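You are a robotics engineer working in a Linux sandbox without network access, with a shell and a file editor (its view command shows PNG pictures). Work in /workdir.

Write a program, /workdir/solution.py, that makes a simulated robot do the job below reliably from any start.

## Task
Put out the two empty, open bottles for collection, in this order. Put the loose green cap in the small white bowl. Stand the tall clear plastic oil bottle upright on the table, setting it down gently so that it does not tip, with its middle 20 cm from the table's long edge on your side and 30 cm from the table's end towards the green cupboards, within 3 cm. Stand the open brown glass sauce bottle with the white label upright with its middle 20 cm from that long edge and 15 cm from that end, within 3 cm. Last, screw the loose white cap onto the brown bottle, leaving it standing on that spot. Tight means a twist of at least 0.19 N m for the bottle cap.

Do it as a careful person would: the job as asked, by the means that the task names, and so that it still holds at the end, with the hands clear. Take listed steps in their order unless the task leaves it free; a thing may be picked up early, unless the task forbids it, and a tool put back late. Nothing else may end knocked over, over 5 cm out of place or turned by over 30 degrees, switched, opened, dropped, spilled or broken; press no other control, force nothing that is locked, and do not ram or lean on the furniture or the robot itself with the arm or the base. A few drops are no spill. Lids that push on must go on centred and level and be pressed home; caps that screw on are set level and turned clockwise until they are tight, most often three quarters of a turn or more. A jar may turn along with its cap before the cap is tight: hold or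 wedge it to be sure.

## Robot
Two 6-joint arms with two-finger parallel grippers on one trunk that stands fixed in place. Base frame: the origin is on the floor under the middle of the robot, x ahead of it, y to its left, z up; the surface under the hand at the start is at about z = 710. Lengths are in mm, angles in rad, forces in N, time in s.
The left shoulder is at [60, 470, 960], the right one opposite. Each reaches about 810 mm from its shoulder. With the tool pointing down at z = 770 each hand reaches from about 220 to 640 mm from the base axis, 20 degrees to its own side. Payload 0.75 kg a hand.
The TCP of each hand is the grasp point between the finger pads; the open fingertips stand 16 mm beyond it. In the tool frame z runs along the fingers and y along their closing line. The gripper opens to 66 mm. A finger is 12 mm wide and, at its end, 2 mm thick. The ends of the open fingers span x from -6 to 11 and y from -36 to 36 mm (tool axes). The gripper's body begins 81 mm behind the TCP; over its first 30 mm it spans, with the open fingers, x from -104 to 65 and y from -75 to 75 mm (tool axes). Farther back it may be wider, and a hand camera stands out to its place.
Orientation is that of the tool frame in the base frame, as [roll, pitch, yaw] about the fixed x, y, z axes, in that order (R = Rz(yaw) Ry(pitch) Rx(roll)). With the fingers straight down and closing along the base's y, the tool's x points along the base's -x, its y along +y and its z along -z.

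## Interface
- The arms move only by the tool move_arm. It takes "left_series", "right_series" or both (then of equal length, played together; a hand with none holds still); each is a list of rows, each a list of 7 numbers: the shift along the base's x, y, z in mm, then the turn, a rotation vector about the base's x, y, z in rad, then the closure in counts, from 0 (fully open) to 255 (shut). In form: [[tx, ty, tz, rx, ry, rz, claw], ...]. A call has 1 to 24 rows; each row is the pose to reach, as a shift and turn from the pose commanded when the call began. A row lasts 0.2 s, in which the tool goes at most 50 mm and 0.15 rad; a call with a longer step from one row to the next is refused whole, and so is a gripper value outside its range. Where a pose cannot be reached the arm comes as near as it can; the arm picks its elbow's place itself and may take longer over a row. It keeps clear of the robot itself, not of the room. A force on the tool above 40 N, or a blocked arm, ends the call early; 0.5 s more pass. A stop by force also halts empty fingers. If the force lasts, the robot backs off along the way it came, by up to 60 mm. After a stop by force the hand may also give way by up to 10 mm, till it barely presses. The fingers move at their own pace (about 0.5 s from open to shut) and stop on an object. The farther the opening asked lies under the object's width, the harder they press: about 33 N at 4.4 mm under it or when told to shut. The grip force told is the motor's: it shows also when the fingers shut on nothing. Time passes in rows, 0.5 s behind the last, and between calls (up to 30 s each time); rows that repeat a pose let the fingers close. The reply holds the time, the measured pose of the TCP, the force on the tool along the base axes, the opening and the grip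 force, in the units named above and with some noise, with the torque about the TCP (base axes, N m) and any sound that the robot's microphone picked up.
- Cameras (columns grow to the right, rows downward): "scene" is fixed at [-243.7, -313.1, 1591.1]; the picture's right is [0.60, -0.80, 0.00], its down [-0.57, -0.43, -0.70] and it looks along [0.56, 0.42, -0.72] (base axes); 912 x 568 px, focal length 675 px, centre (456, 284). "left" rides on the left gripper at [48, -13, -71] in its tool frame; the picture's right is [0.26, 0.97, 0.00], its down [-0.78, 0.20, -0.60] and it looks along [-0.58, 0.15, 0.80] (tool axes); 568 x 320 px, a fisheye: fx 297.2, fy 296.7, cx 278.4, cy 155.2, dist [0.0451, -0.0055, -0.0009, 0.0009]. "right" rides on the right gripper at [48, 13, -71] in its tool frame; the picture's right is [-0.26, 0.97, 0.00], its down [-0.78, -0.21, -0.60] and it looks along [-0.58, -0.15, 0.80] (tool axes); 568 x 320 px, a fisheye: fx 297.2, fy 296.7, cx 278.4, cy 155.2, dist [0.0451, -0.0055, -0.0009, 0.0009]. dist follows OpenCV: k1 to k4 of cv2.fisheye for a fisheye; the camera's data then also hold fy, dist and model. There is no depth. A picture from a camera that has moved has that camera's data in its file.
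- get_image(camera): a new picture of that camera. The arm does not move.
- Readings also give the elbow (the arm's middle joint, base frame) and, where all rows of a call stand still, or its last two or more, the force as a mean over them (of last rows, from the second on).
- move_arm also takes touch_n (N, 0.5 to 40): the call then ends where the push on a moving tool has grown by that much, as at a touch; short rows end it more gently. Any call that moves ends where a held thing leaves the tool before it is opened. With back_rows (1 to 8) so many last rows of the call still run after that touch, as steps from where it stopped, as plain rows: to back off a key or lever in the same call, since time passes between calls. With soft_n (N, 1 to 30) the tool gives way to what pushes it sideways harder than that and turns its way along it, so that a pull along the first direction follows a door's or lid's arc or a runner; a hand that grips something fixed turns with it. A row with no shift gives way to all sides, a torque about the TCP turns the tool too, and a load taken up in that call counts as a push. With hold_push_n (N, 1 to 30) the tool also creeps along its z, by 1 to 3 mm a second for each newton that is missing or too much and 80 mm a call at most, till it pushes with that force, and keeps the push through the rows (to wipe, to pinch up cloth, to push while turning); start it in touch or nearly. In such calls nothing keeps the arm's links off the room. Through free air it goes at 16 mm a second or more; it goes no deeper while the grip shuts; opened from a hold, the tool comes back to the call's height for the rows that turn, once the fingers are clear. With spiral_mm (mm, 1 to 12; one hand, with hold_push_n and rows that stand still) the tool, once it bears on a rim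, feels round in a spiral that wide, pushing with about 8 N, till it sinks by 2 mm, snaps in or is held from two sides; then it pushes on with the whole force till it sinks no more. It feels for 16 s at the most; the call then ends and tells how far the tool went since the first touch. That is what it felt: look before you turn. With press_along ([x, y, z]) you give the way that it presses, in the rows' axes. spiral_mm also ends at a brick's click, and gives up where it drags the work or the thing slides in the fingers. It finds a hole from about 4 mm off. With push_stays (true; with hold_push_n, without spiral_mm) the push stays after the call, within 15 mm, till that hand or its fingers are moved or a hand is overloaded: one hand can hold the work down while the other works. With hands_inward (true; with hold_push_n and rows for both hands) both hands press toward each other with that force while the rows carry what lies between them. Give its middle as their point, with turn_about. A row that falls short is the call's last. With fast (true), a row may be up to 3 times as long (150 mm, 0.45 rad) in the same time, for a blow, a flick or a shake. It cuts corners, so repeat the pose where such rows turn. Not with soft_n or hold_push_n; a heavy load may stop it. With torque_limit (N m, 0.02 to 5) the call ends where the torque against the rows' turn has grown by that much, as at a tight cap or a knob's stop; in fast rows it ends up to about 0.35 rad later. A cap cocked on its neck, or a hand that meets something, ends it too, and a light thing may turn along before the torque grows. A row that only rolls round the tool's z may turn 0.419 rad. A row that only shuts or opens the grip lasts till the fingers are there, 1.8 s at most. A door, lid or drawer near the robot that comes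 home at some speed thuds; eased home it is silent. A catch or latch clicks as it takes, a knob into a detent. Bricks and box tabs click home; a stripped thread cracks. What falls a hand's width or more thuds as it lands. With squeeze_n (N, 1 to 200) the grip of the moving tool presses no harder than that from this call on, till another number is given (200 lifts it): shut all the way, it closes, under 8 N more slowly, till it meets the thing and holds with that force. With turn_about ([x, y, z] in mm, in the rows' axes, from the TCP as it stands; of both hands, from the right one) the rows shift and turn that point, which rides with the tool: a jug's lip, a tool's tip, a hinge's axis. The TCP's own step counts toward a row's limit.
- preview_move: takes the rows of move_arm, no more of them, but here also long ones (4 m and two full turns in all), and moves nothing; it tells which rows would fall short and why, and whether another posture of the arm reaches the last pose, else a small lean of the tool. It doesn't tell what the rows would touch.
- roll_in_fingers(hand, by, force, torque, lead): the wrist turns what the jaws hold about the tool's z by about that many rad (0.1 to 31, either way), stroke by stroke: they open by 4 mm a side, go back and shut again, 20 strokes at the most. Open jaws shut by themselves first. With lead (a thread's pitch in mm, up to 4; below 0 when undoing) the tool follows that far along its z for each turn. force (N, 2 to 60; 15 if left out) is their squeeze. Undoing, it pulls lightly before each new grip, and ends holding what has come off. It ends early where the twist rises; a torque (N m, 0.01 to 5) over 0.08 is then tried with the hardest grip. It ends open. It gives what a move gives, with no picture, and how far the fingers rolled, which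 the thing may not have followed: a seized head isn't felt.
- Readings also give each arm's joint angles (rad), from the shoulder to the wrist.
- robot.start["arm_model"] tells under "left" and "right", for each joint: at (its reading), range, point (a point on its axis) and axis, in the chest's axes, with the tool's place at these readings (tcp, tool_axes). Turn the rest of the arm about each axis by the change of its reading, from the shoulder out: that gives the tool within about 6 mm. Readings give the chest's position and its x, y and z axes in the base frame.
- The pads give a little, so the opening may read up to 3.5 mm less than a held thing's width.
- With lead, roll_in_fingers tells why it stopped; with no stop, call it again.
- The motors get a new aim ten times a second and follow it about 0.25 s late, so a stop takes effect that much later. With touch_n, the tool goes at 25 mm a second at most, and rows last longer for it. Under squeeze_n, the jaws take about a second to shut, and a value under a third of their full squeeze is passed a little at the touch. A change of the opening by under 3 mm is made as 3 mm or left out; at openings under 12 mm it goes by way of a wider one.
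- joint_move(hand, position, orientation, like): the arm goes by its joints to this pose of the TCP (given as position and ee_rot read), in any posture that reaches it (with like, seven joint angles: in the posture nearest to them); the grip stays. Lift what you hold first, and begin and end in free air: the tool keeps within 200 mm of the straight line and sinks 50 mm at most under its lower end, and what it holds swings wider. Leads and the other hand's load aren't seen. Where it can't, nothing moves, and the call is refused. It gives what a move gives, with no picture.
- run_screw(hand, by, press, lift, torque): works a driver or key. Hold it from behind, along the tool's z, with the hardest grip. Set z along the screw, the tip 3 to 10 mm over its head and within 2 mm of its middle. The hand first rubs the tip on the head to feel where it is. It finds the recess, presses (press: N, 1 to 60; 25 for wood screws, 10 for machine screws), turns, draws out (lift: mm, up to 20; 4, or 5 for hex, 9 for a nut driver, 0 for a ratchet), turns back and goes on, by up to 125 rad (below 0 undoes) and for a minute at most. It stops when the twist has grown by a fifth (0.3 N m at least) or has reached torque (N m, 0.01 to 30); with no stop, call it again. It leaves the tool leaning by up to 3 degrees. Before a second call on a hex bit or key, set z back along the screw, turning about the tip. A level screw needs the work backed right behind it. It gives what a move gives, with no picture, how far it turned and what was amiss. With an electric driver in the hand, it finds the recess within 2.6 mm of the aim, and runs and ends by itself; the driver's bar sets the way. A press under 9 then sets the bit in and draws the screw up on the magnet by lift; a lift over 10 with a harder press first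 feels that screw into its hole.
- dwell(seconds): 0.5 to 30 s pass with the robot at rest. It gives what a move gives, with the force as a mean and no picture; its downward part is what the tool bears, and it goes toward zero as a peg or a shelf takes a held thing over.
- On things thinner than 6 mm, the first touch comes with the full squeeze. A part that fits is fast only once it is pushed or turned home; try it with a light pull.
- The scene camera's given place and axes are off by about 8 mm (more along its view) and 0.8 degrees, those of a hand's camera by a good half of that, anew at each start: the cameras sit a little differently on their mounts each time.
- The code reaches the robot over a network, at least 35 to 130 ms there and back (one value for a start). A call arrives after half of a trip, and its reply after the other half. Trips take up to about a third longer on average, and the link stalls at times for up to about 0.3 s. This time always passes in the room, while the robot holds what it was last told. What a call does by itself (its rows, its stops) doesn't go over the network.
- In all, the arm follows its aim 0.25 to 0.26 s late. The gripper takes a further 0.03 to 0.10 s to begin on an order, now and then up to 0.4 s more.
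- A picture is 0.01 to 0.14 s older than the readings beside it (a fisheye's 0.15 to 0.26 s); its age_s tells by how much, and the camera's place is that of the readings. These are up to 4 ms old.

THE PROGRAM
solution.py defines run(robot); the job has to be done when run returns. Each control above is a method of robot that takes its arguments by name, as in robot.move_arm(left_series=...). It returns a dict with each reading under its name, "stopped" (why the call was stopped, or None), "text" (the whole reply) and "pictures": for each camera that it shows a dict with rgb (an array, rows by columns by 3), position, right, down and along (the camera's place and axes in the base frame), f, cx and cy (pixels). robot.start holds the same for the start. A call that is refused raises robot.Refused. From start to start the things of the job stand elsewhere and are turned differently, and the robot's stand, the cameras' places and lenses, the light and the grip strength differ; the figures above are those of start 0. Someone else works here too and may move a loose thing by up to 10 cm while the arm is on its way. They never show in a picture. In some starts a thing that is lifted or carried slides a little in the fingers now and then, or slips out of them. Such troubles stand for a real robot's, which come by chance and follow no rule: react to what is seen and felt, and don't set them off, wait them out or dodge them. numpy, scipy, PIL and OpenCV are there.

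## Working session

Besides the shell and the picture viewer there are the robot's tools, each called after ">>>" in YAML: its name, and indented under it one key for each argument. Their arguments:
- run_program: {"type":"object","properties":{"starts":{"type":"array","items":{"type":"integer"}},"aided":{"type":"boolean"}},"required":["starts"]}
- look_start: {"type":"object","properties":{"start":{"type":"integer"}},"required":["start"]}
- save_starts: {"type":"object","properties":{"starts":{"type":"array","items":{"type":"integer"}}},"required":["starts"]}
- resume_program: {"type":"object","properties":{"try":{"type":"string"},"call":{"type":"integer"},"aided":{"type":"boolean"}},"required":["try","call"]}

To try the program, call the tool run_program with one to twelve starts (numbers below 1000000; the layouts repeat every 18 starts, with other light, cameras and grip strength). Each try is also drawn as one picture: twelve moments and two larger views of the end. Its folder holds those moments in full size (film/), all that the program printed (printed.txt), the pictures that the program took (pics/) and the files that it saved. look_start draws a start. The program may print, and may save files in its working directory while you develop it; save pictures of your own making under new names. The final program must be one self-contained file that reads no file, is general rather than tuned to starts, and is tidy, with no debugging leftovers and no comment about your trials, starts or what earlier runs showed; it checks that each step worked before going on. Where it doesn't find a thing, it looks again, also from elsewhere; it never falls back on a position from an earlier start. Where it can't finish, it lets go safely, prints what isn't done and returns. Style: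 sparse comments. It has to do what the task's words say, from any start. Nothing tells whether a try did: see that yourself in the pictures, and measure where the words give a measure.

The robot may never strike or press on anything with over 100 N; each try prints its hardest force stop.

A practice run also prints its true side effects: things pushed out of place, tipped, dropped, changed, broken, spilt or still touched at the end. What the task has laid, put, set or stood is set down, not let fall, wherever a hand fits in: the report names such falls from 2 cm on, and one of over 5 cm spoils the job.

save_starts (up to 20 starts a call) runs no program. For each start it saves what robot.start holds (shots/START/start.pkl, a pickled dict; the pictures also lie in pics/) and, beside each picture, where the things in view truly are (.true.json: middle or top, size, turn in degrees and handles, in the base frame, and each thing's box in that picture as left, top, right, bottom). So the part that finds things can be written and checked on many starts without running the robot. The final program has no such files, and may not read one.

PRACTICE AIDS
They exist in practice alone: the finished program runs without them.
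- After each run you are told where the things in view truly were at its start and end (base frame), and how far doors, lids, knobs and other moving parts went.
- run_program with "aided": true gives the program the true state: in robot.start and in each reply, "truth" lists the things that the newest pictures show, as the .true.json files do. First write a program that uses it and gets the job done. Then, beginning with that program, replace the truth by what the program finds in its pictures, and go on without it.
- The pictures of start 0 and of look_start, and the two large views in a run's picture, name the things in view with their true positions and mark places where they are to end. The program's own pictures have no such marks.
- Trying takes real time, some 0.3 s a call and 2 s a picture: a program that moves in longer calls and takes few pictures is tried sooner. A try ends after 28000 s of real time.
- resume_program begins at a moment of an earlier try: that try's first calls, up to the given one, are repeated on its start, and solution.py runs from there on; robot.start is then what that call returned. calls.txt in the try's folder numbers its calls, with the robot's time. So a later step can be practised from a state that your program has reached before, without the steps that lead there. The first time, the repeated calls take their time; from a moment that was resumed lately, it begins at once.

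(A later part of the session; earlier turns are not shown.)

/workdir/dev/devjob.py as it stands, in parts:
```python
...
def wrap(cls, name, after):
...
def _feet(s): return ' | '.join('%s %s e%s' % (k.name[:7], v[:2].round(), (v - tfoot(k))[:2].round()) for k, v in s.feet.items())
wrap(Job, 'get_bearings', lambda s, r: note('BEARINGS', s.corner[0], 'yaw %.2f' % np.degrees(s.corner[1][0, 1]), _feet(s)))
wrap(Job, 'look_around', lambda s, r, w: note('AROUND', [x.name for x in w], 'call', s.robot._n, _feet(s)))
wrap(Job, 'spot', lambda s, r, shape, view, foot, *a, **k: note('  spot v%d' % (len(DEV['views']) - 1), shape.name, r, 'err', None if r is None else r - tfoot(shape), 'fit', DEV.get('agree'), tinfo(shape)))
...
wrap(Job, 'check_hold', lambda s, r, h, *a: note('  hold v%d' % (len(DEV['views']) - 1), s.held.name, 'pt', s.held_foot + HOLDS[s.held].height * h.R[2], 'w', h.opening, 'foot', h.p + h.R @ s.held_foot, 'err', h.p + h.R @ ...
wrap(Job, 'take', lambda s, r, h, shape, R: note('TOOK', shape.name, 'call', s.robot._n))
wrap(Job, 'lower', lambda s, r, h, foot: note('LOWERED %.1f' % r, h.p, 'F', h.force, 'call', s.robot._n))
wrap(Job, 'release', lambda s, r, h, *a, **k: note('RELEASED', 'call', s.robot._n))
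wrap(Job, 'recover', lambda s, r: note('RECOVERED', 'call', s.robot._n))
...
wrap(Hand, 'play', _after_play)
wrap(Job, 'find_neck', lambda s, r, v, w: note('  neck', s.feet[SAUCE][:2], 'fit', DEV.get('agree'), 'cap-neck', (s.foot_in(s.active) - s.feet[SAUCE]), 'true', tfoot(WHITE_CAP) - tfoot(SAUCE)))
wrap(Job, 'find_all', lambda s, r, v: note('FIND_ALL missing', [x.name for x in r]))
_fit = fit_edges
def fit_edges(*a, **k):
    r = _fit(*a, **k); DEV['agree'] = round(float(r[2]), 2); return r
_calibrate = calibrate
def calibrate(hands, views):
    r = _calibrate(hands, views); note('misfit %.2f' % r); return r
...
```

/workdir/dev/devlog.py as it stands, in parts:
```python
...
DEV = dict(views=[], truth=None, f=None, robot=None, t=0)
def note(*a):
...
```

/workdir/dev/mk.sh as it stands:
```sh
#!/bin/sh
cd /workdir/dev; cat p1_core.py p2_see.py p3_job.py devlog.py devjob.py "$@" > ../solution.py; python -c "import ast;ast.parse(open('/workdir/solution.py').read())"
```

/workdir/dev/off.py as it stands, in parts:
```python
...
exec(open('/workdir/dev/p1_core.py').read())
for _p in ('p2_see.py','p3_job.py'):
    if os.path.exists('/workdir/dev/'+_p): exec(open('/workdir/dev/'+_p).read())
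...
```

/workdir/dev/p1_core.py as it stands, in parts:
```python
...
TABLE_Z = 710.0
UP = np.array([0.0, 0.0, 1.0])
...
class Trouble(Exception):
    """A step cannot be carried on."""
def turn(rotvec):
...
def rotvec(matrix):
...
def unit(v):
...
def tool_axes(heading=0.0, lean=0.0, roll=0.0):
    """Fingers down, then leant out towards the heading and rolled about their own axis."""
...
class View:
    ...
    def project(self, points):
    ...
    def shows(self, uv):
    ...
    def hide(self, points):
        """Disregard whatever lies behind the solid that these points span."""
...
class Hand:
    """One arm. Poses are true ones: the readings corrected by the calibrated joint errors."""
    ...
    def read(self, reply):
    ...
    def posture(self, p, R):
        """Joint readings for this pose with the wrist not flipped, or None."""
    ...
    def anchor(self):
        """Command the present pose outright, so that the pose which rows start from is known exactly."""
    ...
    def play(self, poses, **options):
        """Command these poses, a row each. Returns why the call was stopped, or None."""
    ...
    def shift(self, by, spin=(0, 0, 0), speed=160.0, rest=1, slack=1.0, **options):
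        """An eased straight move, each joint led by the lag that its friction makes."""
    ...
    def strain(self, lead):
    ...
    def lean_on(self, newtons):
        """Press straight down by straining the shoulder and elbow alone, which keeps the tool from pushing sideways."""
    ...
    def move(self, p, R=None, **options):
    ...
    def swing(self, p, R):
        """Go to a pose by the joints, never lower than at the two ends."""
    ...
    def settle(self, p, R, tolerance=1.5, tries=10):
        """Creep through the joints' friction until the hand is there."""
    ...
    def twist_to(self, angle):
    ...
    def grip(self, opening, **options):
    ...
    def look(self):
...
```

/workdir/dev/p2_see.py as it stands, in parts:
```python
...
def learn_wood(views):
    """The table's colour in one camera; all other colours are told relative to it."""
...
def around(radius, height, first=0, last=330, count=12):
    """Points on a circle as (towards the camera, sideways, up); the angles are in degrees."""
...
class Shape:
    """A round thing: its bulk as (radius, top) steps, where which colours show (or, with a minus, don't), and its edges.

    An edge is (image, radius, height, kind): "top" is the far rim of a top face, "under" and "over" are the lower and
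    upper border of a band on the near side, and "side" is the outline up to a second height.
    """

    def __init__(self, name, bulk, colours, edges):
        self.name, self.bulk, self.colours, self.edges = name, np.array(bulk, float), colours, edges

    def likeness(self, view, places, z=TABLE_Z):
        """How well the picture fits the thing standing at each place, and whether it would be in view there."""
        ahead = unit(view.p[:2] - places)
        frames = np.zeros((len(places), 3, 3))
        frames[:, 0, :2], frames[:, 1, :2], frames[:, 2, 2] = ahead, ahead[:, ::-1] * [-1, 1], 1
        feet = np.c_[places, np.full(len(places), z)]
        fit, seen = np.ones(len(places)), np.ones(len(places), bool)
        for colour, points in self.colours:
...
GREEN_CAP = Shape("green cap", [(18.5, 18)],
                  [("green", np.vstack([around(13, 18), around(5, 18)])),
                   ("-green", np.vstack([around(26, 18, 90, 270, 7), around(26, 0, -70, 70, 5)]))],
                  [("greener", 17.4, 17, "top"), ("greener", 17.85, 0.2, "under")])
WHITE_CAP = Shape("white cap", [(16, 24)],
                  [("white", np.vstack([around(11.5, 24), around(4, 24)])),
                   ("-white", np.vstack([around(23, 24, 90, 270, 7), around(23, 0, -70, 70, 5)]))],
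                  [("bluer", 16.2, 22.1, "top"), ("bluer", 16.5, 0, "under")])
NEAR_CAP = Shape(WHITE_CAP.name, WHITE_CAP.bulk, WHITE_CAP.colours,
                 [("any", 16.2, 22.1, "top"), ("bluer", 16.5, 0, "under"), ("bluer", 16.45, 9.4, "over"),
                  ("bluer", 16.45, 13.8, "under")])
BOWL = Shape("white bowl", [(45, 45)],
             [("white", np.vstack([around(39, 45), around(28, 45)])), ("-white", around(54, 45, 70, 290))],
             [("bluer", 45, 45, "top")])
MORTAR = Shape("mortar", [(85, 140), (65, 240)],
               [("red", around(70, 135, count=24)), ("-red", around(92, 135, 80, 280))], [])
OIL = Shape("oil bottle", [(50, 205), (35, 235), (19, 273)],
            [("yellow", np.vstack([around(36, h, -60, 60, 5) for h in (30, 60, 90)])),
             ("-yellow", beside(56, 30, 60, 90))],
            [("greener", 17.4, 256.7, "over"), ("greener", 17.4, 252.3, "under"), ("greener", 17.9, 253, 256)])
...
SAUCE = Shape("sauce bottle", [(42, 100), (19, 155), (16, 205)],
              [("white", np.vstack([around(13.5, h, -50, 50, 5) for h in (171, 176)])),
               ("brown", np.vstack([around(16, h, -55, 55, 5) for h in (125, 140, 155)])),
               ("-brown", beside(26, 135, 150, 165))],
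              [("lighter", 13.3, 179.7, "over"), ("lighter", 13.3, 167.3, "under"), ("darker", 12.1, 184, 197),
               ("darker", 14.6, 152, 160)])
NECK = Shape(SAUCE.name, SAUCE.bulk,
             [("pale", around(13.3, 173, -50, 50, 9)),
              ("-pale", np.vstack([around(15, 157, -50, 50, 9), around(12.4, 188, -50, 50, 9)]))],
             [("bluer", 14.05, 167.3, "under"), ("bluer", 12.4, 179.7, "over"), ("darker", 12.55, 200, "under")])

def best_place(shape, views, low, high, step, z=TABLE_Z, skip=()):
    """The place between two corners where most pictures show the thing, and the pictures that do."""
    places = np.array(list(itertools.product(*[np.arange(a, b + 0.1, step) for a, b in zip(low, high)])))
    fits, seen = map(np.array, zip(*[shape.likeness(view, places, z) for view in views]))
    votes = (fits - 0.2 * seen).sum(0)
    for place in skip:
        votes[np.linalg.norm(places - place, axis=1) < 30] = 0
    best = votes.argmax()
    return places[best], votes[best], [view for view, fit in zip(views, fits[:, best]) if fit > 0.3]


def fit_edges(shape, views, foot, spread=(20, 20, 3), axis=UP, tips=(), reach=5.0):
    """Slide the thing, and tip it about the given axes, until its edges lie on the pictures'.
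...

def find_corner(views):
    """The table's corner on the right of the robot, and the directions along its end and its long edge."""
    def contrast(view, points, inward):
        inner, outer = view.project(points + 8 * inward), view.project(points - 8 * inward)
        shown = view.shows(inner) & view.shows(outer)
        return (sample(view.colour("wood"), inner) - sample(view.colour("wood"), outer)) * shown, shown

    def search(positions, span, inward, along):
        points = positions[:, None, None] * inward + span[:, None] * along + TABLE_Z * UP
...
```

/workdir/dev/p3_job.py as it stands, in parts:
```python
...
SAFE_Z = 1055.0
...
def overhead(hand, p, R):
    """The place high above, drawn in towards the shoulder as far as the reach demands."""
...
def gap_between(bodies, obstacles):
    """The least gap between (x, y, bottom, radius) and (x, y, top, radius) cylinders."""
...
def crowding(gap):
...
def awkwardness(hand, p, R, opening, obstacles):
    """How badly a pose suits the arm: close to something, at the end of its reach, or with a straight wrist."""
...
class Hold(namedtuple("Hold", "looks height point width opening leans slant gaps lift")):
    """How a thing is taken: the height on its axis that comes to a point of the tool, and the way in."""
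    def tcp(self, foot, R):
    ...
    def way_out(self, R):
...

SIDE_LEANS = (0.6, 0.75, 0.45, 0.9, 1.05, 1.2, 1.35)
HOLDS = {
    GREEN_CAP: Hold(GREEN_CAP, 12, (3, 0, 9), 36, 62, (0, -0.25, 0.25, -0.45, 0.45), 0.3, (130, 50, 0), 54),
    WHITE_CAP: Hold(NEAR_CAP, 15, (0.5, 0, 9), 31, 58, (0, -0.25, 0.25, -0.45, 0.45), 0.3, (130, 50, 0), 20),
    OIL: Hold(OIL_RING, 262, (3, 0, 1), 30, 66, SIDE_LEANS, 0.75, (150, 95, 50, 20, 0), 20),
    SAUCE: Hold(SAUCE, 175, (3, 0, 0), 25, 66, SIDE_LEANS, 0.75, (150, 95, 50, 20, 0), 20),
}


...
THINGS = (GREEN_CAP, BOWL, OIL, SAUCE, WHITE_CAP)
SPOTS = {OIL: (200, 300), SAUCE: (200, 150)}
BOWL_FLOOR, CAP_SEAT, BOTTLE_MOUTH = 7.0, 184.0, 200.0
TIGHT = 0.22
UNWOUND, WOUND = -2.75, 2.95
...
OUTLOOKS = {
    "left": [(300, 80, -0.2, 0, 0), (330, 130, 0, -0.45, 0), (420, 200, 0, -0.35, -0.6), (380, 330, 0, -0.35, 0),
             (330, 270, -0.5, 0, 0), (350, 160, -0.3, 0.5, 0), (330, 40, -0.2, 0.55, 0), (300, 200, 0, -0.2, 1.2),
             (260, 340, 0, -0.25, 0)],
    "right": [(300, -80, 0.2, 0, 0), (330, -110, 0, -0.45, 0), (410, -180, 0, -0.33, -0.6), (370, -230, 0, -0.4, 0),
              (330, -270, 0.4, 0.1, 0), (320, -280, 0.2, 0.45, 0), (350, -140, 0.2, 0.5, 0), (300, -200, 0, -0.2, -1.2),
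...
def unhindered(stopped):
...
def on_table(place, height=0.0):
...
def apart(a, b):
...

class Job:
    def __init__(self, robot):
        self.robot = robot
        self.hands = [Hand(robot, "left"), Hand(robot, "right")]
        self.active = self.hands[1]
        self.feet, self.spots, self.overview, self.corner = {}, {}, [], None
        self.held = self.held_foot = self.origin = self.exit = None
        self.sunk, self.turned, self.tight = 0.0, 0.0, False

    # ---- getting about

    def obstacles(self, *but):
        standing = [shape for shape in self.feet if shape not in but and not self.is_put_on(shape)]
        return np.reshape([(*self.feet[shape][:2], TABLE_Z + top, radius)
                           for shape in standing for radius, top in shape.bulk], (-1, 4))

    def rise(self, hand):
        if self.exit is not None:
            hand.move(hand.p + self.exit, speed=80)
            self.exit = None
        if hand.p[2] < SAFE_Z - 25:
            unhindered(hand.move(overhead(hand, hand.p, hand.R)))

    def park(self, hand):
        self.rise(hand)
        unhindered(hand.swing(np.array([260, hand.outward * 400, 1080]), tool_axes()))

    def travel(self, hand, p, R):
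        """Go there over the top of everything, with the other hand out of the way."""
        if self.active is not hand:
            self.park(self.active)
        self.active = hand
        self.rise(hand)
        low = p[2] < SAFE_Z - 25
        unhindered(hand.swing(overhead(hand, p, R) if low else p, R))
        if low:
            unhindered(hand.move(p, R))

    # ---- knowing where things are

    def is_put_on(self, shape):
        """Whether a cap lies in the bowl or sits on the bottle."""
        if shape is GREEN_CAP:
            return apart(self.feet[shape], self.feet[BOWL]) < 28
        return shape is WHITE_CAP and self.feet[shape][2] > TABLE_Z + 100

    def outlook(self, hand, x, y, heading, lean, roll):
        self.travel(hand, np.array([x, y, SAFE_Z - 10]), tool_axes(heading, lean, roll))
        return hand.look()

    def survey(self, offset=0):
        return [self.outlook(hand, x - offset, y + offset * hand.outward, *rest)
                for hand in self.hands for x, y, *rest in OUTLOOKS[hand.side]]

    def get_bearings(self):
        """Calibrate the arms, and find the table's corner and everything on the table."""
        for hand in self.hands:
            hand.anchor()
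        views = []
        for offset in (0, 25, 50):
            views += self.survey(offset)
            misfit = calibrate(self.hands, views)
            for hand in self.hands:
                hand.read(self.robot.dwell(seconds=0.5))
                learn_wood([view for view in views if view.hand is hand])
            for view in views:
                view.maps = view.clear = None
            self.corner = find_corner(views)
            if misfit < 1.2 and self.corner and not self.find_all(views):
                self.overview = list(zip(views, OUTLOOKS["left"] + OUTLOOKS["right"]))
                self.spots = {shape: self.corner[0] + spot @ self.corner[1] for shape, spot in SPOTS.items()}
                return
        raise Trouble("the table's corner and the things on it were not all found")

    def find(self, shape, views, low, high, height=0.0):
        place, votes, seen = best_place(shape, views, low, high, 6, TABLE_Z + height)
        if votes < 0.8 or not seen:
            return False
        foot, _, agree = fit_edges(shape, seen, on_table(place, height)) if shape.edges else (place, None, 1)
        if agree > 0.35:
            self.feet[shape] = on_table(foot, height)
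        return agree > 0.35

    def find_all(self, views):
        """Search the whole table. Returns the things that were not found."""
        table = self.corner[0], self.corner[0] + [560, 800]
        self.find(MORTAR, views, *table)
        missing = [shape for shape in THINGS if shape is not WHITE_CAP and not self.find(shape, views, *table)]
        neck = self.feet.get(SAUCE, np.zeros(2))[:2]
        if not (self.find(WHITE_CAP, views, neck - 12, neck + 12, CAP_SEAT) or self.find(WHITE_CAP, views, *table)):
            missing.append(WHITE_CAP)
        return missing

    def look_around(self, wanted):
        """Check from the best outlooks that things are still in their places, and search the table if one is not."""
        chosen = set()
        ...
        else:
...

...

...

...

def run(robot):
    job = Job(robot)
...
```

```bash
cd /workdir/dev; python - <<'E'
s=open('p2_see.py').read()
s=s.replace('''        votes[np.linalg.norm(places - place, axis=1) < 30] = 0
''','''        votes[np.linalg.norm(places - place, axis=1) < 5 * step] = 0
''')
s=s.replace('''def find_corner(views):''','''def locate(shape, views, low, high, step, z, spread=(20, 20, 3)):
    """The foot of the likeliest candidate whose edges fit as well, or None."""
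    rejected = []
    for _ in range(3):
        place, votes, seen = best_place(shape, views, low, high, step, z, rejected)
        if not seen or votes < min(1.2, 0.3 * len(views)):
            break
        foot, agree = fit_edges(shape, seen, np.r_[place, z], spread, reach=min(5, 2 * step))[::2]
        if agree > shape.sure or not shape.edges:
            return foot
        rejected.append(place)
    return None


def find_corner(views):''')
s=s.replace('''    upper border of a band on the near side, and "side" is the outline up to a second height.
    """

    def __init__(self, name, bulk, colours, edges):
        self.name, self.bulk, self.colours, self.edges = name, np.array(bulk, float), colours, edges
''','''    upper border of a band on the near side, and a number is the height up to which the outline runs. To be told from
    look-alikes, a share `sure` of the edge points has to fit.
    """

    def __init__(self, name, bulk, colours, edges, sure=0.45):
        self.name, self.bulk, self.colours, self.edges, self.sure = name, np.array(bulk, float), colours, edges, sure
''')
s=s.replace('''[("bluer", 16.2, 22.1, "top"), ("bluer", 16.5, 0, "under")])''','''[("bluer", 16.2, 22.1, "top"), ("bluer", 16.5, 0, "under")], sure=0.72)''')
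s=s.replace('''[("bluer", 45, 45, "top")])''','''[("bluer", 45, 45, "top")], sure=0.72)''')
s=s.replace('''("darker", 12.55, 200, "under")])''','''("darker", 12.55, 200, "under")], sure=0.72)''')
open('p2_see.py','w').write(s)

s=open('p3_job.py').read()
head=s[:s.index('class Job:')]
head=head.replace('''    SAUCE: Hold(SAUCE, 175, (3, 0, 0), 25, 66, SIDE_LEANS, 0.75, (150, 95, 50, 20, 0), 20),
}
''','''    SAUCE: Hold(SAUCE, 175, (3, 0, 0), 27, 66, SIDE_LEANS, 0.75, (150, 95, 50, 20, 0), 20),
}
ON_BOTTLE = HOLDS[WHITE_CAP]._replace(slant=0, gaps=(40, 20, 0))
''').replace('''WHITE_CAP: Hold(NEAR_CAP, 15, (0.5, 0, 9), 31, 58, (0, -0.25, 0.25, -0.45, 0.45), 0.3''','''WHITE_CAP: Hold(NEAR_CAP, 15, (0.5, 0, 9), 31, 58, TOP_LEANS, 0.3''').replace('''36, 62, (0, -0.25, 0.25, -0.45, 0.45), 0.3''','''36, 62, TOP_LEANS, 0.3''').replace('''SIDE_LEANS = (''','''TOP_LEANS = (0, -0.25, 0.25, -0.45, 0.45, -0.7, 0.7)
SIDE_LEANS = (''').replace("TIGHT = 0.22","TIGHT = 0.23")
job='''class Job:
    def __init__(self, robot):
        self.robot = robot
        self.hands = [Hand(robot, "left"), Hand(robot, "right")]
        self.active = self.hands[1]
        self.feet, self.spots, self.overview, self.corner = {}, {}, [], None
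        self.held = self.hold = self.held_foot = self.origin = self.exit = None
        self.tried, self.sunk, self.turned, self.tight = [], 0.0, 0.0, False

    # ---- getting about

    def obstacles(self, *but):
        standing = [shape for shape in self.feet if shape not in but and not self.is_put_on(shape)]
        return np.reshape([(*self.feet[shape][:2], TABLE_Z + top, radius)
                           for shape in standing for radius, top in shape.bulk], (-1, 4))

    def rise(self, hand):
        way, self.exit = self.exit, None
        if way is not None:
            hand.move(hand.p + way, speed=80)
        if hand.p[2] < SAFE_Z - 25:
            unhindered(hand.move(overhead(hand, hand.p, hand.R)))

    def park(self, hand):
        self.rise(hand)
        unhindered(hand.swing(np.array([260, hand.outward * 400, 1080]), tool_axes()))

    def travel(self, hand, p, R):
        """Go there over the top of everything, with the other hand out of the way."""
        if self.active is not hand:
            self.park(self.active)
        self.active = hand
        self.rise(hand)
        low = p[2] < SAFE_Z - 25
        unhindered(hand.swing(overhead(hand, p, R) if low else p, R))
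        if low:
            unhindered(hand.move(p, R))

    # ---- knowing where things are

    def is_put_on(self, shape):
        """Whether a cap lies in the bowl or sits on the bottle."""
        if shape not in self.feet:
            return False
        if shape is GREEN_CAP:
            return BOWL in self.feet and apart(self.feet[shape], self.feet[BOWL]) < 28
        return shape is WHITE_CAP and self.feet[shape][2] > TABLE_Z + 100

    def outlook(self, hand, x, y, heading, lean, roll):
        self.travel(hand, np.array([x, y, SAFE_Z - 10]), tool_axes(heading, lean, roll))
        return hand.look()

    def survey(self, offset):
        return [self.outlook(hand, x - offset, y + offset * hand.outward, *rest)
                for hand in self.hands for x, y, *rest in OUTLOOKS[hand.side]]

    def get_bearings(self):
        """Calibrate the arms, and find the table's corner and everything on the table."""
        for hand in self.hands:
            hand.anchor()
        views = []
        for offset in (0, 25, 50):
            views += self.survey(offset)
            misfit = calibrate(self.hands, views)
            for hand in self.hands:
                hand.read(self.robot.dwell(seconds=0.5))
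                learn_wood([view for view in views if view.hand is hand])
            for view in views:
                view.maps = view.clear = None
            self.corner = find_corner(views)
            if misfit < 1.2 and self.corner and not self.find_all(views[-len(OUTLOOKS["left"] + OUTLOOKS["right"]):]):
                self.overview = list(zip(views, OUTLOOKS["left"] + OUTLOOKS["right"]))
                self.spots = {shape: self.corner[0] + spot @ self.corner[1] for shape, spot in SPOTS.items()}
                return
        raise Trouble("the table's corner and the things on it were not all found")

    def find_all(self, views):
        """Search the whole table. Returns the things that were not found."""
        missing = []
        for shape in (MORTAR, *THINGS):
            foot, height = locate(shape, views, self.corner[0], self.corner[0] + [560, 800], 6, TABLE_Z), 0
            if foot is None and shape is WHITE_CAP and SAUCE in self.feet:
                neck, height = self.feet[SAUCE][:2], CAP_SEAT
                foot = neck if self.is_put_on(shape) else locate(shape, views, neck - 12, neck + 12, 3, TABLE_Z + height)
            if foot is not None:
                self.feet[shape] = on_table(foot, height)
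            elif shape is not MORTAR:
                missing.append(shape)
        return missing

    def search(self):
        for offset in (0, 30, 60):
            missing = self.find_all(self.survey(offset))
            if not missing:
                return
        for shape in missing:
            del self.feet[shape]
        raise Trouble(f"the {missing[0].name} was not found standing on the table")

    def in_place(self, wanted):
        """Check from the best outlooks that the wanted things, and others in view, are still where they were."""
        chosen = set()
        for shape in wanted:
            ring = np.vstack([around(radius, height) for radius in (20, 90) for height in (0, shape.bulk[-1, 1])])
            shown = [view.shows(view.project(self.feet[shape] + ring)).mean() + 0.1 * (view.hand is self.active)
                     for view, _ in self.overview]
            chosen.update(np.argsort(shown)[-3:])
        order = sorted(chosen, key=lambda k: (self.overview[k][0].hand is not self.active, k))
        views = [self.outlook(self.overview[k][0].hand, *self.overview[k][1]) for k in order]
        for shape in THINGS:
            foot = self.feet[shape]
            _, votes, seen = best_place(shape, views, foot[:2] - 15, foot[:2] + 15, 3, foot[2])
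            if not seen and not self.is_put_on(shape) and (shape in wanted or votes < -0.5):
                return False
        return True

    def spot(self, shape, view, foot, within=24):
        """The foot of a thing that a close picture shows near its expected place, or None."""
        trials = [(*best_place(shape, [view], foot[:2] - within, foot[:2] + within, 3, z), z)
                  for z in foot[2] + np.arange(-9, 10, 3)]
        place, votes, seen, z = max(trials, key=lambda trial: trial[1] - 0.01 * abs(trial[3] - foot[2]))
        if not seen:
            return None
        found, _, agree = fit_edges(shape, seen, np.r_[place, z])
        return found if agree > 0.4 else None

    # ---- choosing how to hold things

    def stance(self, hand, shape, foot, lean, depth, *but):
        """The cost and the tool's axes of the best way to hold a thing there, and to come and go from that depth."""
        hold, obstacles = HOLDS[shape], self.obstacles(shape, *but)
        azimuth = np.arctan2(*(foot - hand.shoulder)[1::-1])
        options = []
        for offset in np.arange(-2.6, 2.7, 0.2) if hold.height < 50 else np.arange(-0.8, 0.9, 0.2):
            R = tool_axes(azimuth + offset, lean)
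            way = hold.tcp(foot, R) + np.linspace(0, depth, 5)[:, None] * hold.way_out(R)
            way = np.vstack([way, np.linspace(way[-1], overhead(hand, way[-1], R), 6)[1:]])
            cost = max(awkwardness(hand, p, R, hold.opening, obstacles) for p in way) + abs(offset)
            cost += sum(1.5 for side, p, old in self.tried
                        if side == hand.side and apart(p, foot) < 20 and np.linalg.norm(rotvec(R @ old.T)) < 0.12)
            options.append((cost, R, way))
        for cost, R, way in sorted(options, key=lambda option: option[0])[:6]:
            if cost < np.inf and all(hand.posture(p, R) is not None for p in way[[0, 4, -1]]):
                return cost, R
        return np.inf, None

    def plan(self, shape, goal, *but):
        """The hand, and the tool's axes for taking the thing and for putting it at the goal; or None."""
        hold, plans = HOLDS[shape], []
        for hand, (rank, lean) in itertools.product(self.hands, enumerate(hold.leans)):
            cost, take = self.stance(hand, shape, self.feet[shape], lean, hold.gaps[0])
            if cost < np.inf:
                more, put = self.stance(hand, shape, goal, lean, hold.gaps[1], *but)
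                plans.append((cost + more + 0.4 * rank + 0.3 * (hand is not self.active), hand, take, put))
        cost, *plan = min(plans, key=lambda plan: plan[0], default=[np.inf])
        if cost == np.inf:
            raise Trouble(f"there is no room to take the {shape.name} and put it down")
        return plan

    def route(self, hand, goal, put, *but):
        """Feet and tool axes, in short stages, along the lowest clear way to the goal."""
        start, obstacles, routes = self.foot_in(hand), self.obstacles(self.held, *but), []
        spin, aside = rotvec(put @ hand.R.T), np.cross(UP, unit(goal - start))
        for extra, detour in itertools.product((0, 40, 100, 200), (0, -35, 35, -70, 70, -110, 110, -160, 160)):
            t = np.linspace(0, 1, int((apart(goal, start) + abs(detour)) / 40 + np.linalg.norm(spin) / 1.5) + 3)
            feet = [on_table(start + (goal - start) * k + aside * detour * np.sin(np.pi * k), self.hold.lift + extra)
                    for k in t]
            poses = [(foot, turn(spin * k) @ hand.R) for foot, k in zip(feet, t)]
            load = np.c_[feet, np.full(len(t), self.held.bulk[0, 0])]
            cost = max(awkwardness(hand, self.tcp_for(foot, R), R, hand.opening, obstacles) for foot, R in poses)
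            cost += crowding(gap_between(load[1:-1], obstacles) + 5) + extra / 15 + abs(detour) / 60
            cost += 10 * np.any((load[1:, :2] - self.corner[0]) @ self.corner[1].T < 45)
            routes.append((cost, poses))
        cost, poses = min(routes, key=lambda route: route[0])
        if cost == np.inf:
            raise Trouble(f"there is no clear way for the {self.held.name}")
        return poses

    # ---- handling things

    def foot_in(self, hand):
        return hand.p + hand.R @ self.held_foot - self.sunk * UP

    def tcp_for(self, foot, R):
        return foot + self.sunk * UP - R @ self.held_foot

    def take(self, hand, shape, R, hold=None):
        self.hold = hold or HOLDS[shape]
        self.tried.append((hand.side, self.feet[shape], R))
        self.travel(hand, self.hold.tcp(self.feet[shape], R) + self.hold.gaps[0] * self.hold.way_out(R), R)
        hand.grip(self.hold.opening)
        self.close_on(hand, shape, R, self.hold.gaps[1:])

    def close_on(self, hand, shape, R, gaps=()):
        """Close in on a thing, looking again at every stage, and grip it."""
        hold, foot, level = self.hold, self.feet[shape], self.feet[shape][2]
        out = hold.way_out(R)
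        for gap in gaps + (0, 0, 0):
            foot = self.spot(hold.looks, hand.look(), foot)
            if foot is None:
                raise Trouble(f"the {shape.name} is not seen where it was")
            foot[2] = np.clip(foot[2], level - 11, level + 11)
            self.feet[shape] = np.r_[foot[:2], level]
            miss = R.T @ (hold.tcp(foot, R) - hand.p)
            if np.all(abs(miss) < [1.5 if shape is WHITE_CAP else 2.5, 2, 2.5]):
                break
            self.exit = (min(hold.gaps[0], 95) - gap) * out
            if gap or np.linalg.norm(miss) > 8:
                unhindered(hand.move(hold.tcp(foot, R) + gap * out, R, speed=100 if gap else 60))
            if not gap:
                hand.settle(hold.tcp(foot, R), R, 1.2)
        self.held_foot, self.sunk = hand.R.T @ (foot - hand.p), foot[2] - level
        hand.grip(0)
        if abs(hand.opening - hold.width) > 6:
            raise Trouble(f"the fingers did not close on the {shape.name}")
        self.held, self.origin = shape, (self.feet[shape], R, hand.twist())
        self.check_hold(hand)

    def check_hold(self, hand, stopped=None):
        """Feel and see that the thing is still firmly in the fingers, and note how it sits there. Returns the picture."""
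        shape, hold = self.held, self.hold
        self.feet[shape] = on_table(self.foot_in(hand), CAP_SEAT * (hold is ON_BOTTLE))
        if hand.opening < hold.width - 8:
            self.held = None
            raise Trouble(f"the {shape.name} slipped out of the fingers")
        unhindered(stopped)
        view, foot = hand.look(), hand.p + hand.R @ self.held_foot
        fitted, _, agree = fit_edges(hold.looks, [view], foot, (6, 6, 6))
        if agree > (0.8 if shape is GREEN_CAP else 0.55):
            foot = fitted
        if hold.looks.likeness(view, foot[None, :2], foot[2])[0][0] < 0.2:
            raise Trouble(f"the {shape.name} has slid in the fingers")
        self.held_foot = hand.R.T @ (foot - hand.p)
        if hold.tcp(foot, hand.R)[2] < hand.p[2] - 7:
            raise Trouble(f"the {shape.name} is sliding out of the fingers")
        return view

    def carry(self, hand, poses):
        for foot, R in poses:
            view = self.check_hold(hand, hand.move(self.tcp_for(foot, R), R, speed=90))
        return view

    def lower(self, hand, foot):
        """Step down to where the held thing should come to rest, and on until it does. Returns its height over there."""
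        target = self.tcp_for(foot, hand.R)
        if hand.p[2] - target[2] > 60:
            unhindered(hand.move(target + 40 * UP, speed=90))
        slow = 0
        while slow < 3 and hand.p[2] > target[2] - 14:
            z = hand.p[2]
            step = np.clip((z - target[2] - 15) / 3, 2.5, 8)
            if hand.shift(np.r_[0.7 * (target - hand.p)[:2], -step], rest=0, slack=0.7):
                break
            slow = slow + 1 if z - hand.p[2] < 0.7 else 0
        return hand.p[2] - target[2]

    def set_down(self, hand, foot):
        for _ in range(3):
            if self.lower(hand, foot) < (6 if self.hold.height > 50 else 10):
                return
            self.check_hold(hand)
        raise Trouble(f"the {self.held.name} does not come down")

    def let_go(self, hand, wide=True):
        """Stop pressing, and open the fingers a little before opening them wide."""
        self.feet[self.held] = on_table(self.foot_in(hand), CAP_SEAT * (self.hold is ON_BOTTLE))
        hand.strain(np.zeros(6))
        hand.grip(self.hold.width + 8)
        if wide:
            hand.grip(self.hold.opening)
        self.held, self.exit = None, min(self.hold.gaps[0], 95) * self.hold.way_out(hand.R)

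    def step_back(self, hand):
        way, self.exit = self.exit, None
        unhindered(hand.move(hand.p + way, speed=70))
        return hand.look()

    def recover(self):
        """Set down whatever is held, where it came from if something is in the way, and get clear."""
        hand = self.active
        if self.held and self.hold is not ON_BOTTLE:
            foot, room = self.foot_in(hand), 0 if self.hold.height > 50 else 30
            if gap_between(np.array([[*on_table(foot), self.held.bulk[0, 0]]]), self.obstacles(self.held)) < room:
                place, R, twist = self.origin
                hand.shift(15 * UP)
                hand.twist_to(twist)
                foot = np.r_[place[:2], self.foot_in(hand)[2]]
                hand.move(self.tcp_for(foot, R), R, speed=90)
            if self.lower(hand, on_table(foot)) > 10 and self.hold.height < 50:
                self.lower(hand, on_table(foot))
        if self.held:
            self.let_go(hand)
        elif hand.opening < 50:
            hand.grip(56)
        self.rise(hand)

    # ---- the steps

    def cap_into_bowl(self):
        hand, take, put = self.plan(GREEN_CAP, on_table(self.feet[BOWL], BOWL_FLOOR), BOWL)
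        self.take(hand, GREEN_CAP, take)
        view = self.carry(hand, self.route(hand, self.feet[BOWL], put, BOWL))
        for _ in range(3):
            bowl = self.spot(BOWL, view, self.feet[BOWL])
            if bowl is None:
                raise Trouble("the white bowl is not seen where it was")
            self.feet[BOWL] = on_table(bowl)
            if apart(bowl, self.feet[GREEN_CAP]) < 6:
                break
            view = self.carry(hand, [(on_table(bowl, self.hold.lift), put)])
        self.set_down(hand, on_table(self.feet[BOWL], BOWL_FLOOR))
        self.let_go(hand, wide=False)
        cap = self.spot(GREEN_CAP, self.step_back(hand), on_table(self.feet[GREEN_CAP], BOWL_FLOOR))
        if cap is None:
            raise Trouble("the green cap is not seen in the bowl")
        self.feet[GREEN_CAP] = on_table(cap)

    def stand(self, shape, place):
        goal = on_table(place)
        hand, take, put = self.plan(shape, goal)
        self.take(hand, shape, take)
        self.carry(hand, self.route(hand, goal, put))
        self.set_down(hand, goal)
        self.let_go(hand)
        foot = self.spot(self.hold.looks, self.step_back(hand), self.feet[shape])
        if foot is None:
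            raise Trouble(f"the {shape.name} is not seen standing where it was put")
        self.feet[shape] = on_table(foot)

    def stand_on_spot(self, shape):
        """Stand a bottle on its spot, or first clear away what lies there."""
        for other in (WHITE_CAP, SAUCE):
            room = shape.bulk[0, 0] + other.bulk[0, 0] + 8
            if other is not shape and not self.is_put_on(other) and apart(self.feet[other], self.spots[shape]) < room:
                return self.move_aside(other)
        return self.stand(shape, self.spots[shape])

    def screwing_hand(self):
        return min(self.hands, key=lambda hand: apart(hand.shoulder, self.spots[SAUCE]))

    def move_aside(self, shape):
        """Put a thing on the nearest place that is free, off the spots and easy to take it from."""
        taken = np.vstack([self.obstacles(shape), [(*spot, TABLE_Z + 200, 50) for spot in self.spots.values()]])
        places = [on_table(self.corner[0] + place @ self.corner[1])
                  for place in itertools.product(range(60, 460, 20), range(60, 400, 20))]
        for place in sorted(places, key=lambda place: apart(place, self.feet[shape])):
            if gap_between(np.array([[*place, shape.bulk[0, 0]]]), taken) > 40 and self.stance(
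                    self.screwing_hand(), shape, place, HOLDS[shape].leans[0], HOLDS[shape].gaps[0])[0] < 8:
                return self.stand(shape, place)
        raise Trouble(f"there is no free place for the {shape.name}")

    def screw_on(self):
        hand = self.screwing_hand()
        if self.is_put_on(WHITE_CAP):
            azimuth = np.arctan2(*(self.feet[SAUCE] - hand.shoulder)[1::-1])
            self.take(hand, WHITE_CAP, tool_axes(azimuth - UNWOUND), ON_BOTTLE)
        else:
            cost, take = self.stance(hand, WHITE_CAP, self.feet[WHITE_CAP], 0, HOLDS[WHITE_CAP].gaps[0])
            if cost == np.inf:
                return self.move_aside(WHITE_CAP)
            self.take(hand, WHITE_CAP, take)
            self.seat_cap(hand, take)
        tight = self.tighten(hand)
        self.let_go(hand)
        cap = self.spot(NEAR_CAP, self.step_back(hand), self.feet[WHITE_CAP])
        if cap is None:
            self.feet[WHITE_CAP] = on_table(self.feet[SAUCE])
            raise Trouble("the white cap is not seen on the bottle")
        self.feet[SAUCE], self.feet[WHITE_CAP], self.tight = on_table(cap), on_table(cap, CAP_SEAT), tight

    def find_neck(self, hand, view):
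        """Place the sauce bottle by the part of its neck that shows beyond the held cap."""
        view.hide(hand.p + hand.R @ self.held_foot + np.vstack([around(18.5, -0.7), around(18.5, 24)]))
        neck = self.feet[SAUCE][:2]
        foot = locate(NECK, [view], neck - 15, neck + 15, 1.5, TABLE_Z + self.sunk, (10, 10, 0.3))
        if foot is None:
            raise Trouble("the sauce bottle is not seen where it was")
        self.feet[SAUCE] = on_table(foot)

    def seat_cap(self, hand, R):
        """Bring the held cap over the bottle, unwind the wrist, and let the cap down over the mouth."""
        def over_mouth(height):
            return on_table(self.feet[SAUCE], BOTTLE_MOUTH + height)

        way = [on_table(self.feet[WHITE_CAP], height) for height in (20, 120, BOTTLE_MOUTH + 35)] + [over_mouth(35)]
        self.find_neck(hand, self.carry(hand, [(foot, R) for foot in way]))
        hand.anchor()
        R = R @ turn([0, 0, UNWOUND - hand.twist()])
        self.check_hold(hand, hand.twist_to(UNWOUND))
        for nudge in np.vstack([np.zeros((2, 3)), around(0.9, 0, 0, 720, 6), around(1.6, 0, 36, 612, 5)]):
            for height in (22, 11):
                hand.settle(self.tcp_for(over_mouth(height), R), R, 2.5, tries=4)
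                view = self.check_hold(hand)
                self.find_neck(hand, view)
            axis = fit_edges(NEAR_CAP, [view], hand.p + hand.R @ self.held_foot, (3, 3, 3), tips=[hand.R[:, 1]])[1]
            if np.linalg.norm(axis[:2]) > 0.1:
                raise Trouble("the white cap has tipped in the fingers")
            if self.lower(hand, on_table(self.feet[SAUCE] + nudge, CAP_SEAT)) < 7:
                self.hold, self.turned = ON_BOTTLE, 0.0
                return
            self.check_hold(hand, hand.shift(22 * UP, speed=50))
        raise Trouble("the white cap did not go over the bottle's mouth")

    def regrip(self, hand):
        self.let_go(hand)
        unhindered(hand.twist_to(UNWOUND))
        self.close_on(hand, WHITE_CAP, tool_axes(np.arctan2(-hand.R[0, 1], hand.R[1, 1])))

    def tighten(self, hand):
        """Turn the cap while pressing the bottle onto the table, which keeps it from turning along.

        The cap is tight when it stops the wrist at the set torque twice running.
        """
        stops = 0
        for _ in range(16):
            sunk_in = hand.p[2] < self.tcp_for(on_table(hand.p, CAP_SEAT), hand.R)[2] - 10
            if hand.twist() > WOUND - 0.45 or sunk_in:
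                self.regrip(hand)
            before, loose = hand.twist(), self.turned < 3.3 and not stops
            hand.lean_on(17 if loose else 23)
            step = 0.2 if loose else 0.1
            angles = np.arange(step, min(1.25 if loose else 0.85, WOUND - before), step)
            stopped = hand.play([(hand.aim_p, hand.aim_R @ turn([0, 0, angle])) for angle in angles], torque_limit=TIGHT)
            gained = hand.twist() - before
            self.turned += gained
            if hand.opening < self.hold.width - 8:
                self.check_hold(hand)
            if stopped and "torque" in stopped:
                stops = stops + 1 if gained < 0.45 else 1
            elif not stopped:
                stops = 0
            if stops == 2:
                return True
        return False

    def undone(self):
        """The steps still to do, each with its words, its action and the things it needs."""
        def stands(shape):
            return shape in self.feet and shape in self.spots and apart(self.feet[shape], self.spots[shape]) < 17

        steps = [(self.is_put_on(GREEN_CAP), "put the green cap in the bowl", self.cap_into_bowl, (GREEN_CAP, BOWL)),
                 (stands(OIL), "stand the oil bottle on its spot", lambda: self.stand_on_spot(OIL), (OIL,)),
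                 (stands(SAUCE), "stand the sauce bottle on its spot", lambda: self.stand_on_spot(SAUCE), (SAUCE,)),
                 (self.tight, "screw the white cap tight", self.screw_on, (WHITE_CAP, SAUCE))]
        return [step for done, *step in steps if not done]

    def work(self):
        self.get_bearings()
        for _ in range(16):
            if not self.undone():
                break
            try:
                self.undone()[0][1]()
                if self.in_place(self.undone()[0][2] if self.undone() else (BOWL, OIL, SAUCE)):
                    continue
            except (Trouble, self.robot.Refused) as trouble:
                print(f"Trouble: {trouble}.")
                self.recover()
            self.search()
'''
open('p3_job.py','w').write(head+job+'\n\n'+s[s.index('def run(robot):'):])
d=open('devjob.py').read()
d=d.replace("wrap(Job, 'look_around', lambda s, r, w: note('AROUND', [x.name for x in w], 'call', s.robot._n, _feet(s)))","wrap(Job, 'in_place', lambda s, r, w: note('IN_PLACE', r, [x.name for x in w], 'call', s.robot._n))\nwrap(Job, 'search', lambda s, r: note('SEARCHED', 'call', s.robot._n, _feet(s)))\nwrap(Job, 'regrip', lambda s, r, h: note('REGRIPPED', 'call', s.robot._n))\nwrap(Job, 'tighten', lambda s, r, h: note('TIGHT', r, 'turned %.2f' % s.turned))\nwrap(Job, 'screw_on', lambda s, r: None)")
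d=d.replace("lambda s, r, h, shape, R: note('TOOK'","lambda s, r, h, shape, *a: note('TOOK'").replace("wrap(Job, 'release', lambda s, r, h, *a, **k: note('RELEASED'","wrap(Job, 'let_go', lambda s, r, h, *a, **k: note('RELEASED'")
d=d.replace("wrap(Job, 'find_neck', lambda s, r, v, w:","wrap(Job, 'find_neck', lambda s, r, h, v:")
d=d.replace("r = _fit(*a, **k); DEV['agree'] = round(float(r[2]), 2); return r","r = _fit(*a, **k); DEV['agree'] = round(float(r[2]), 2)\n    if k.get('tips'): note('  tip %.1f deg' % np.degrees(np.linalg.norm(r[1][:2])))\n    return r")
open('devjob.py','w').write(d)
E
./mk.sh; python - <<'E'
import sys; sys.path.insert(0,'/workdir/dev')
import os; os.chdir('/workdir/dev')
from off import *
H,V,T=load('020_start5'); 
for h in H.values(): learn_wood([v for v in V[:18] if v.hand is h])
for v in V: v.maps=v.clear=None
j=Job.__new__(Job); j.feet={}; j.corner=find_corner(V[:18]); print(j.find_all(V[:18]), {k.name:v for k,v in j.feet.items()})
E
```

```text
[] {'mortar': array([609.4, 296.5, 710. ]), 'green cap': array([328.2, 116.6, 710. ]), 'white bowl': array([365.6, 306.3, 710. ]), 'oil bottle': array([573.2,  35.7, 710. ]), 'sauce bottle': array([ 615.2, -144.1,  710. ]), 'white cap': array([ 336.3, -191.3,  710. ])}
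```

>>> run_program:
  starts: [0,2,4,8,9,10]
  aided: true

```text
start 0: the program ran to its end; ended at 1808 s after 1145 calls; force stops 0; side effects: none; picture: runs/025_start0/film.png
truly, at the start (base frame, mm): lid middle [330.0, 120.0, 719.0], turned -90.0 degrees; small bowl middle [426.0, 255.0, 732.0], turned -165.0 degrees; sunflower oil bottle middle [580.0, 40.0, 846.0], turned -90.0 degrees; arm mounting strip top [340.0, 400.0, 710.0], turned -90.0 degrees; fish sauce bottle middle [599.0, -207.0, 810.0], turned 111.0 degrees; bottle cap middle [340.0, -190.0, 722.0], turned -90.0 degrees; wooden mortar middle [610.0, 300.0, 794.0], turned 150.0 degrees; wooden pestle middle [630.0, 329.0, 850.0], turned -69.0 degrees
truly, at the end (base frame, mm): lid middle [428.0, 254.0, 726.0], turned -67.0 degrees; small bowl middle [426.0, 255.0, 732.0], turned -165.0 degrees; sunflower oil bottle middle [402.0, 45.0, 847.0], turned -99.0 degrees; arm mounting strip top [340.0, 400.0, 710.0], turned -90.0 degrees; fish sauce bottle middle [401.0, -99.0, 810.0], turned 81.0 degrees; bottle cap middle [401.0, -99.0, 903.0], turned 52.0 degrees; wooden pestle middle [630.0, 329.0, 850.0], turned -69.0 degrees
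truly, parts that move: dial turns from 0 (shut) to 355 (open) degrees: 0 at the start, 0 to 0 on the way, 0 at the end; gas knob turns from 0 (shut) to 100 (open) degrees: 0 at the start, 0 to 0 on the way, 0 at the end; kitchen scale tare button slides from 0 (shut) to 2 (open) mm: -0 at the start, -0 to -0 on the way, -0 at the end
Trouble: the white bowl is not seen where it was.
Trouble: the white bowl is not seen where it was.
Trouble: the sauce bottle has slid in the fingers.
Trouble: the sauce bottle has slid in the fingers.
Trouble: the white cap is not seen where it was.
Trouble: the white cap is not seen where it was.
Trouble: the white cap is not seen where it was.
Trouble: the white cap is not seen where it was.
Trouble: the white cap is not seen where it was.
Trouble: the white cap is not seen where it was.
Trouble: the white cap is not seen where it was.
Stopping: the sauce bottle was not found standing on the table.
Not done: stand the sauce bottle on its spot; screw the white cap tight.

start 2: the program ran to its end; ended at 523 s after 363 calls; force stops 0; side effects: none; picture: runs/025_start2/film.png
truly, at the start (base frame, mm): lid middle [330.0, 170.0, 719.0], turned -90.0 degrees; small bowl middle [422.0, 242.0, 732.0], turned 161.0 degrees; sunflower oil bottle middle [580.0, 90.0, 846.0], turned -90.0 degrees; arm mounting strip top [340.0, 450.0, 710.0], turned -90.0 degrees; fish sauce bottle middle [488.0, -48.0, 810.0], turned 79.0 degrees; bottle cap middle [340.0, -140.0, 722.0], turned -90.0 degrees; wooden pestle middle [630.0, 379.0, 850.0], turned -69.0 degrees
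truly, at the end (base frame, mm): lid middle [423.0, 242.0, 726.0], turned -131.0 degrees; small bowl middle [422.0, 242.0, 732.0], turned 161.0 degrees; sunflower oil bottle middle [406.0, 99.0, 846.0], turned -101.0 degrees; arm mounting strip top [340.0, 450.0, 710.0], turned -90.0 degrees; fish sauce bottle middle [400.0, -62.0, 810.0], turned -34.0 degrees; bottle cap middle [400.0, -62.0, 903.0], turned 90.0 degrees; wooden pestle middle [630.0, 379.0, 850.0], turned -69.0 degrees
truly, parts that move: dial turns from 0 (shut) to 355 (open) degrees: 0 at the start, 0 to 0 on the way, 0 at the end
All steps are done.

start 4: the program ran to its end; ended at 544 s after 398 calls; force stops 0; side effects: none; picture: runs/025_start4/film.png
truly, at the start (base frame, mm): lid middle [351.0, 20.0, 719.0], turned -90.0 degrees; small bowl middle [342.0, 179.0, 732.0], turned -23.0 degrees; sunflower oil bottle middle [601.0, -60.0, 846.0], turned -90.0 degrees; arm mounting strip top [440.0, 300.0, 710.0], turned -90.0 degrees; fish sauce bottle middle [596.0, -236.0, 810.0], turned 169.0 degrees; wooden pestle middle [651.0, 229.0, 851.0], turned -69.0 degrees; wooden mortar middle [631.0, 200.0, 794.0], turned 150.0 degrees; bottle cap middle [440.0, -290.0, 722.0], turned -90.0 degrees; chopping board middle [631.0, 220.0, 729.0], turned -90.0 degrees; non-slip mat middle [628.0, 208.0, 712.0], turned -90.0 degrees
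truly, at the end (base frame, mm): lid middle [344.0, 178.0, 726.0], turned -79.0 degrees; small bowl middle [343.0, 179.0, 732.0], turned -23.0 degrees; sunflower oil bottle middle [501.0, -44.0, 846.0], turned -93.0 degrees; arm mounting strip top [440.0, 300.0, 710.0], turned -90.0 degrees; fish sauce bottle middle [501.0, -195.0, 810.0], turned 172.0 degrees; bottle cap middle [501.0, -195.0, 903.0], turned 61.0 degrees
truly, parts that move: gas knob turns from 0 (shut) to 100 (open) degrees: 0 at the start, 0 to 0 on the way, 0 at the end; dial turns from 0 (shut) to 355 (open) degrees: 0 at the start, 0 to 0 on the way, 0 at the end; kitchen scale tare button slides from 0 (shut) to 2 (open) mm: -0 at the start, -0 to -0 on the way, -0 at the end
Trouble: the oil bottle has slid in the fingers.
All steps are done.

start 8: the program ran to its end; ended at 849 s after 558 calls; force stops 2, the hardest at 40 N; side effects: none; picture: runs/025_start8/film.png
truly, at the start (base frame, mm): lid middle [330.0, 170.0, 719.0], turned -90.0 degrees; small bowl middle [382.0, 396.0, 732.0], turned -82.0 degrees; sunflower oil bottle middle [580.0, 90.0, 846.0], turned -90.0 degrees; arm mounting strip top [340.0, 450.0, 710.0], turned -90.0 degrees; fish sauce bottle middle [489.0, -76.0, 810.0], turned -10.0 degrees; bottle cap middle [340.0, -140.0, 722.0], turned -90.0 degrees
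truly, at the end (base frame, mm): lid middle [386.0, 394.0, 726.0], turned -69.0 degrees; small bowl middle [383.0, 395.0, 732.0], turned -83.0 degrees; sunflower oil bottle middle [401.0, 96.0, 846.0], turned -101.0 degrees; arm mounting strip top [340.0, 450.0, 710.0], turned -90.0 degrees; fish sauce bottle middle [403.0, -55.0, 810.0], turned -99.0 degrees; bottle cap middle [403.0, -55.0, 903.0], turned 20.0 degrees; wooden pestle middle [630.0, 379.0, 850.0], turned -69.0 degrees
truly, parts that move: dial turns from 0 (shut) to 355 (open) degrees: 0 at the start, 0 to 0 on the way, 0 at the end; gas knob turns from 0 (shut) to 100 (open) degrees: 0 at the start, 0 to 0 on the way, 0 at the end; cartridge cover turns from 0 (shut) to 100 (open) degrees: -0 at the start, -0 to -0 on the way, -0 at the end
Trouble: the sauce bottle has slid in the fingers.
Trouble: the white cap is not seen where it was.
All steps are done.

start 9: the program ran to its end; ended at 860 s after 573 calls; force stops 1, the hardest at 49 N; side effects: none; picture: runs/025_start9/film.png
truly, at the start (base frame, mm): lid middle [244.0, 120.0, 719.0], turned -90.0 degrees; small bowl middle [311.0, 318.0, 732.0], turned -5.0 degrees; sunflower oil bottle middle [494.0, 40.0, 846.0], turned -90.0 degrees; arm mounting strip top [340.0, 400.0, 710.0], turned -90.0 degrees; fish sauce bottle middle [538.0, -163.0, 810.0], turned 38.0 degrees; bottle cap middle [340.0, -190.0, 722.0], turned -90.0 degrees; wooden pestle middle [544.0, 329.0, 851.0], turned -69.0 degrees; wooden mortar middle [524.0, 300.0, 794.0], turned 150.0 degrees; chopping board middle [524.0, 320.0, 729.0], turned -90.0 degrees; non-slip mat middle [521.0, 308.0, 712.0], turned -90.0 degrees
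truly, at the end (base frame, mm): lid middle [313.0, 315.0, 726.0], turned -111.0 degrees; small bowl middle [311.0, 317.0, 732.0], turned 2.0 degrees; sunflower oil bottle middle [406.0, 45.0, 846.0], turned -96.0 degrees; arm mounting strip top [340.0, 400.0, 710.0], turned -90.0 degrees; fish sauce bottle middle [395.0, -104.0, 810.0], turned 16.0 degrees; bottle cap middle [395.0, -104.0, 903.0], turned 55.0 degrees; wooden pestle middle [544.0, 329.0, 851.0], turned -69.0 degrees; wooden mortar middle [524.0, 300.0, 794.0], turned 150.0 degrees
truly, parts that move: dial turns from 0 (shut) to 355 (open) degrees: 0 at the start, 0 to 0 on the way, 0 at the end; kitchen scale tare button slides from 0 (shut) to 2 (open) mm: -0 at the start, -0 to -0 on the way, -0 at the end; gas knob turns from 0 (shut) to 100 (open) degrees: 0 at the start, 0 to 0 on the way, 0 at the end; cartridge cover turns from 0 (shut) to 100 (open) degrees: -0 at the start, -0 to -0 on the way, -0 at the end
Trouble: the sauce bottle is not seen where it was.
Trouble: the white cap is not seen where it was.
All steps are done.

start 10: the program ran to its end; ended at 643 s after 423 calls; force stops 0; side effects: none; picture: runs/025_start10/film.png
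truly, at the start (base frame, mm): lid middle [280.0, 70.0, 719.0], turned -90.0 degrees; small bowl middle [323.0, 297.0, 732.0], turned 78.0 degrees; sunflower oil bottle middle [530.0, -10.0, 846.0], turned -90.0 degrees; arm mounting strip top [290.0, 350.0, 710.0], turned -90.0 degrees; fish sauce bottle middle [641.0, -164.0, 810.0], turned -154.0 degrees; bottle cap middle [290.0, -240.0, 722.0], turned -90.0 degrees; wooden pestle middle [580.0, 279.0, 850.0], turned -69.0 degrees; wooden mortar middle [560.0, 250.0, 794.0], turned 150.0 degrees; chopping board middle [560.0, 270.0, 729.0], turned -90.0 degrees; non-slip mat middle [557.0, 258.0, 712.0], turned -90.0 degrees
truly, at the end (base frame, mm): lid middle [322.0, 297.0, 726.0], turned -73.0 degrees; small bowl middle [324.0, 295.0, 732.0], turned 76.0 degrees; sunflower oil bottle middle [355.0, 1.0, 846.0], turned -76.0 degrees; arm mounting strip top [290.0, 350.0, 710.0], turned -90.0 degrees; fish sauce bottle middle [358.0, -155.0, 810.0], turned -168.0 degrees; bottle cap middle [358.0, -155.0, 903.0], turned 58.0 degrees; wooden pestle middle [580.0, 279.0, 850.0], turned -69.0 degrees; wooden mortar middle [560.0, 250.0, 794.0], turned 150.0 degrees; gas knob middle [459.0, 638.0, 761.0], turned to 0.0 degrees (shut 0.0, open 100.0)
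truly, parts that move: dial turns from 0 (shut) to 355 (open) degrees: 0 at the start, 0 to 0 on the way, 0 at the end; gas knob turns from 0 (shut) to 100 (open) degrees: 0 at the start, 0 to 0 on the way, 0 at the end; cartridge cover turns from 0 (shut) to 100 (open) degrees: -0 at the start, -0 to -0 on the way, -0 at the end
Trouble: the white cap is not seen where it was.
Stopping: the sauce bottle was not found standing on the table.
Not done: stand the sauce bottle on its spot; screw the white cap tight.
```

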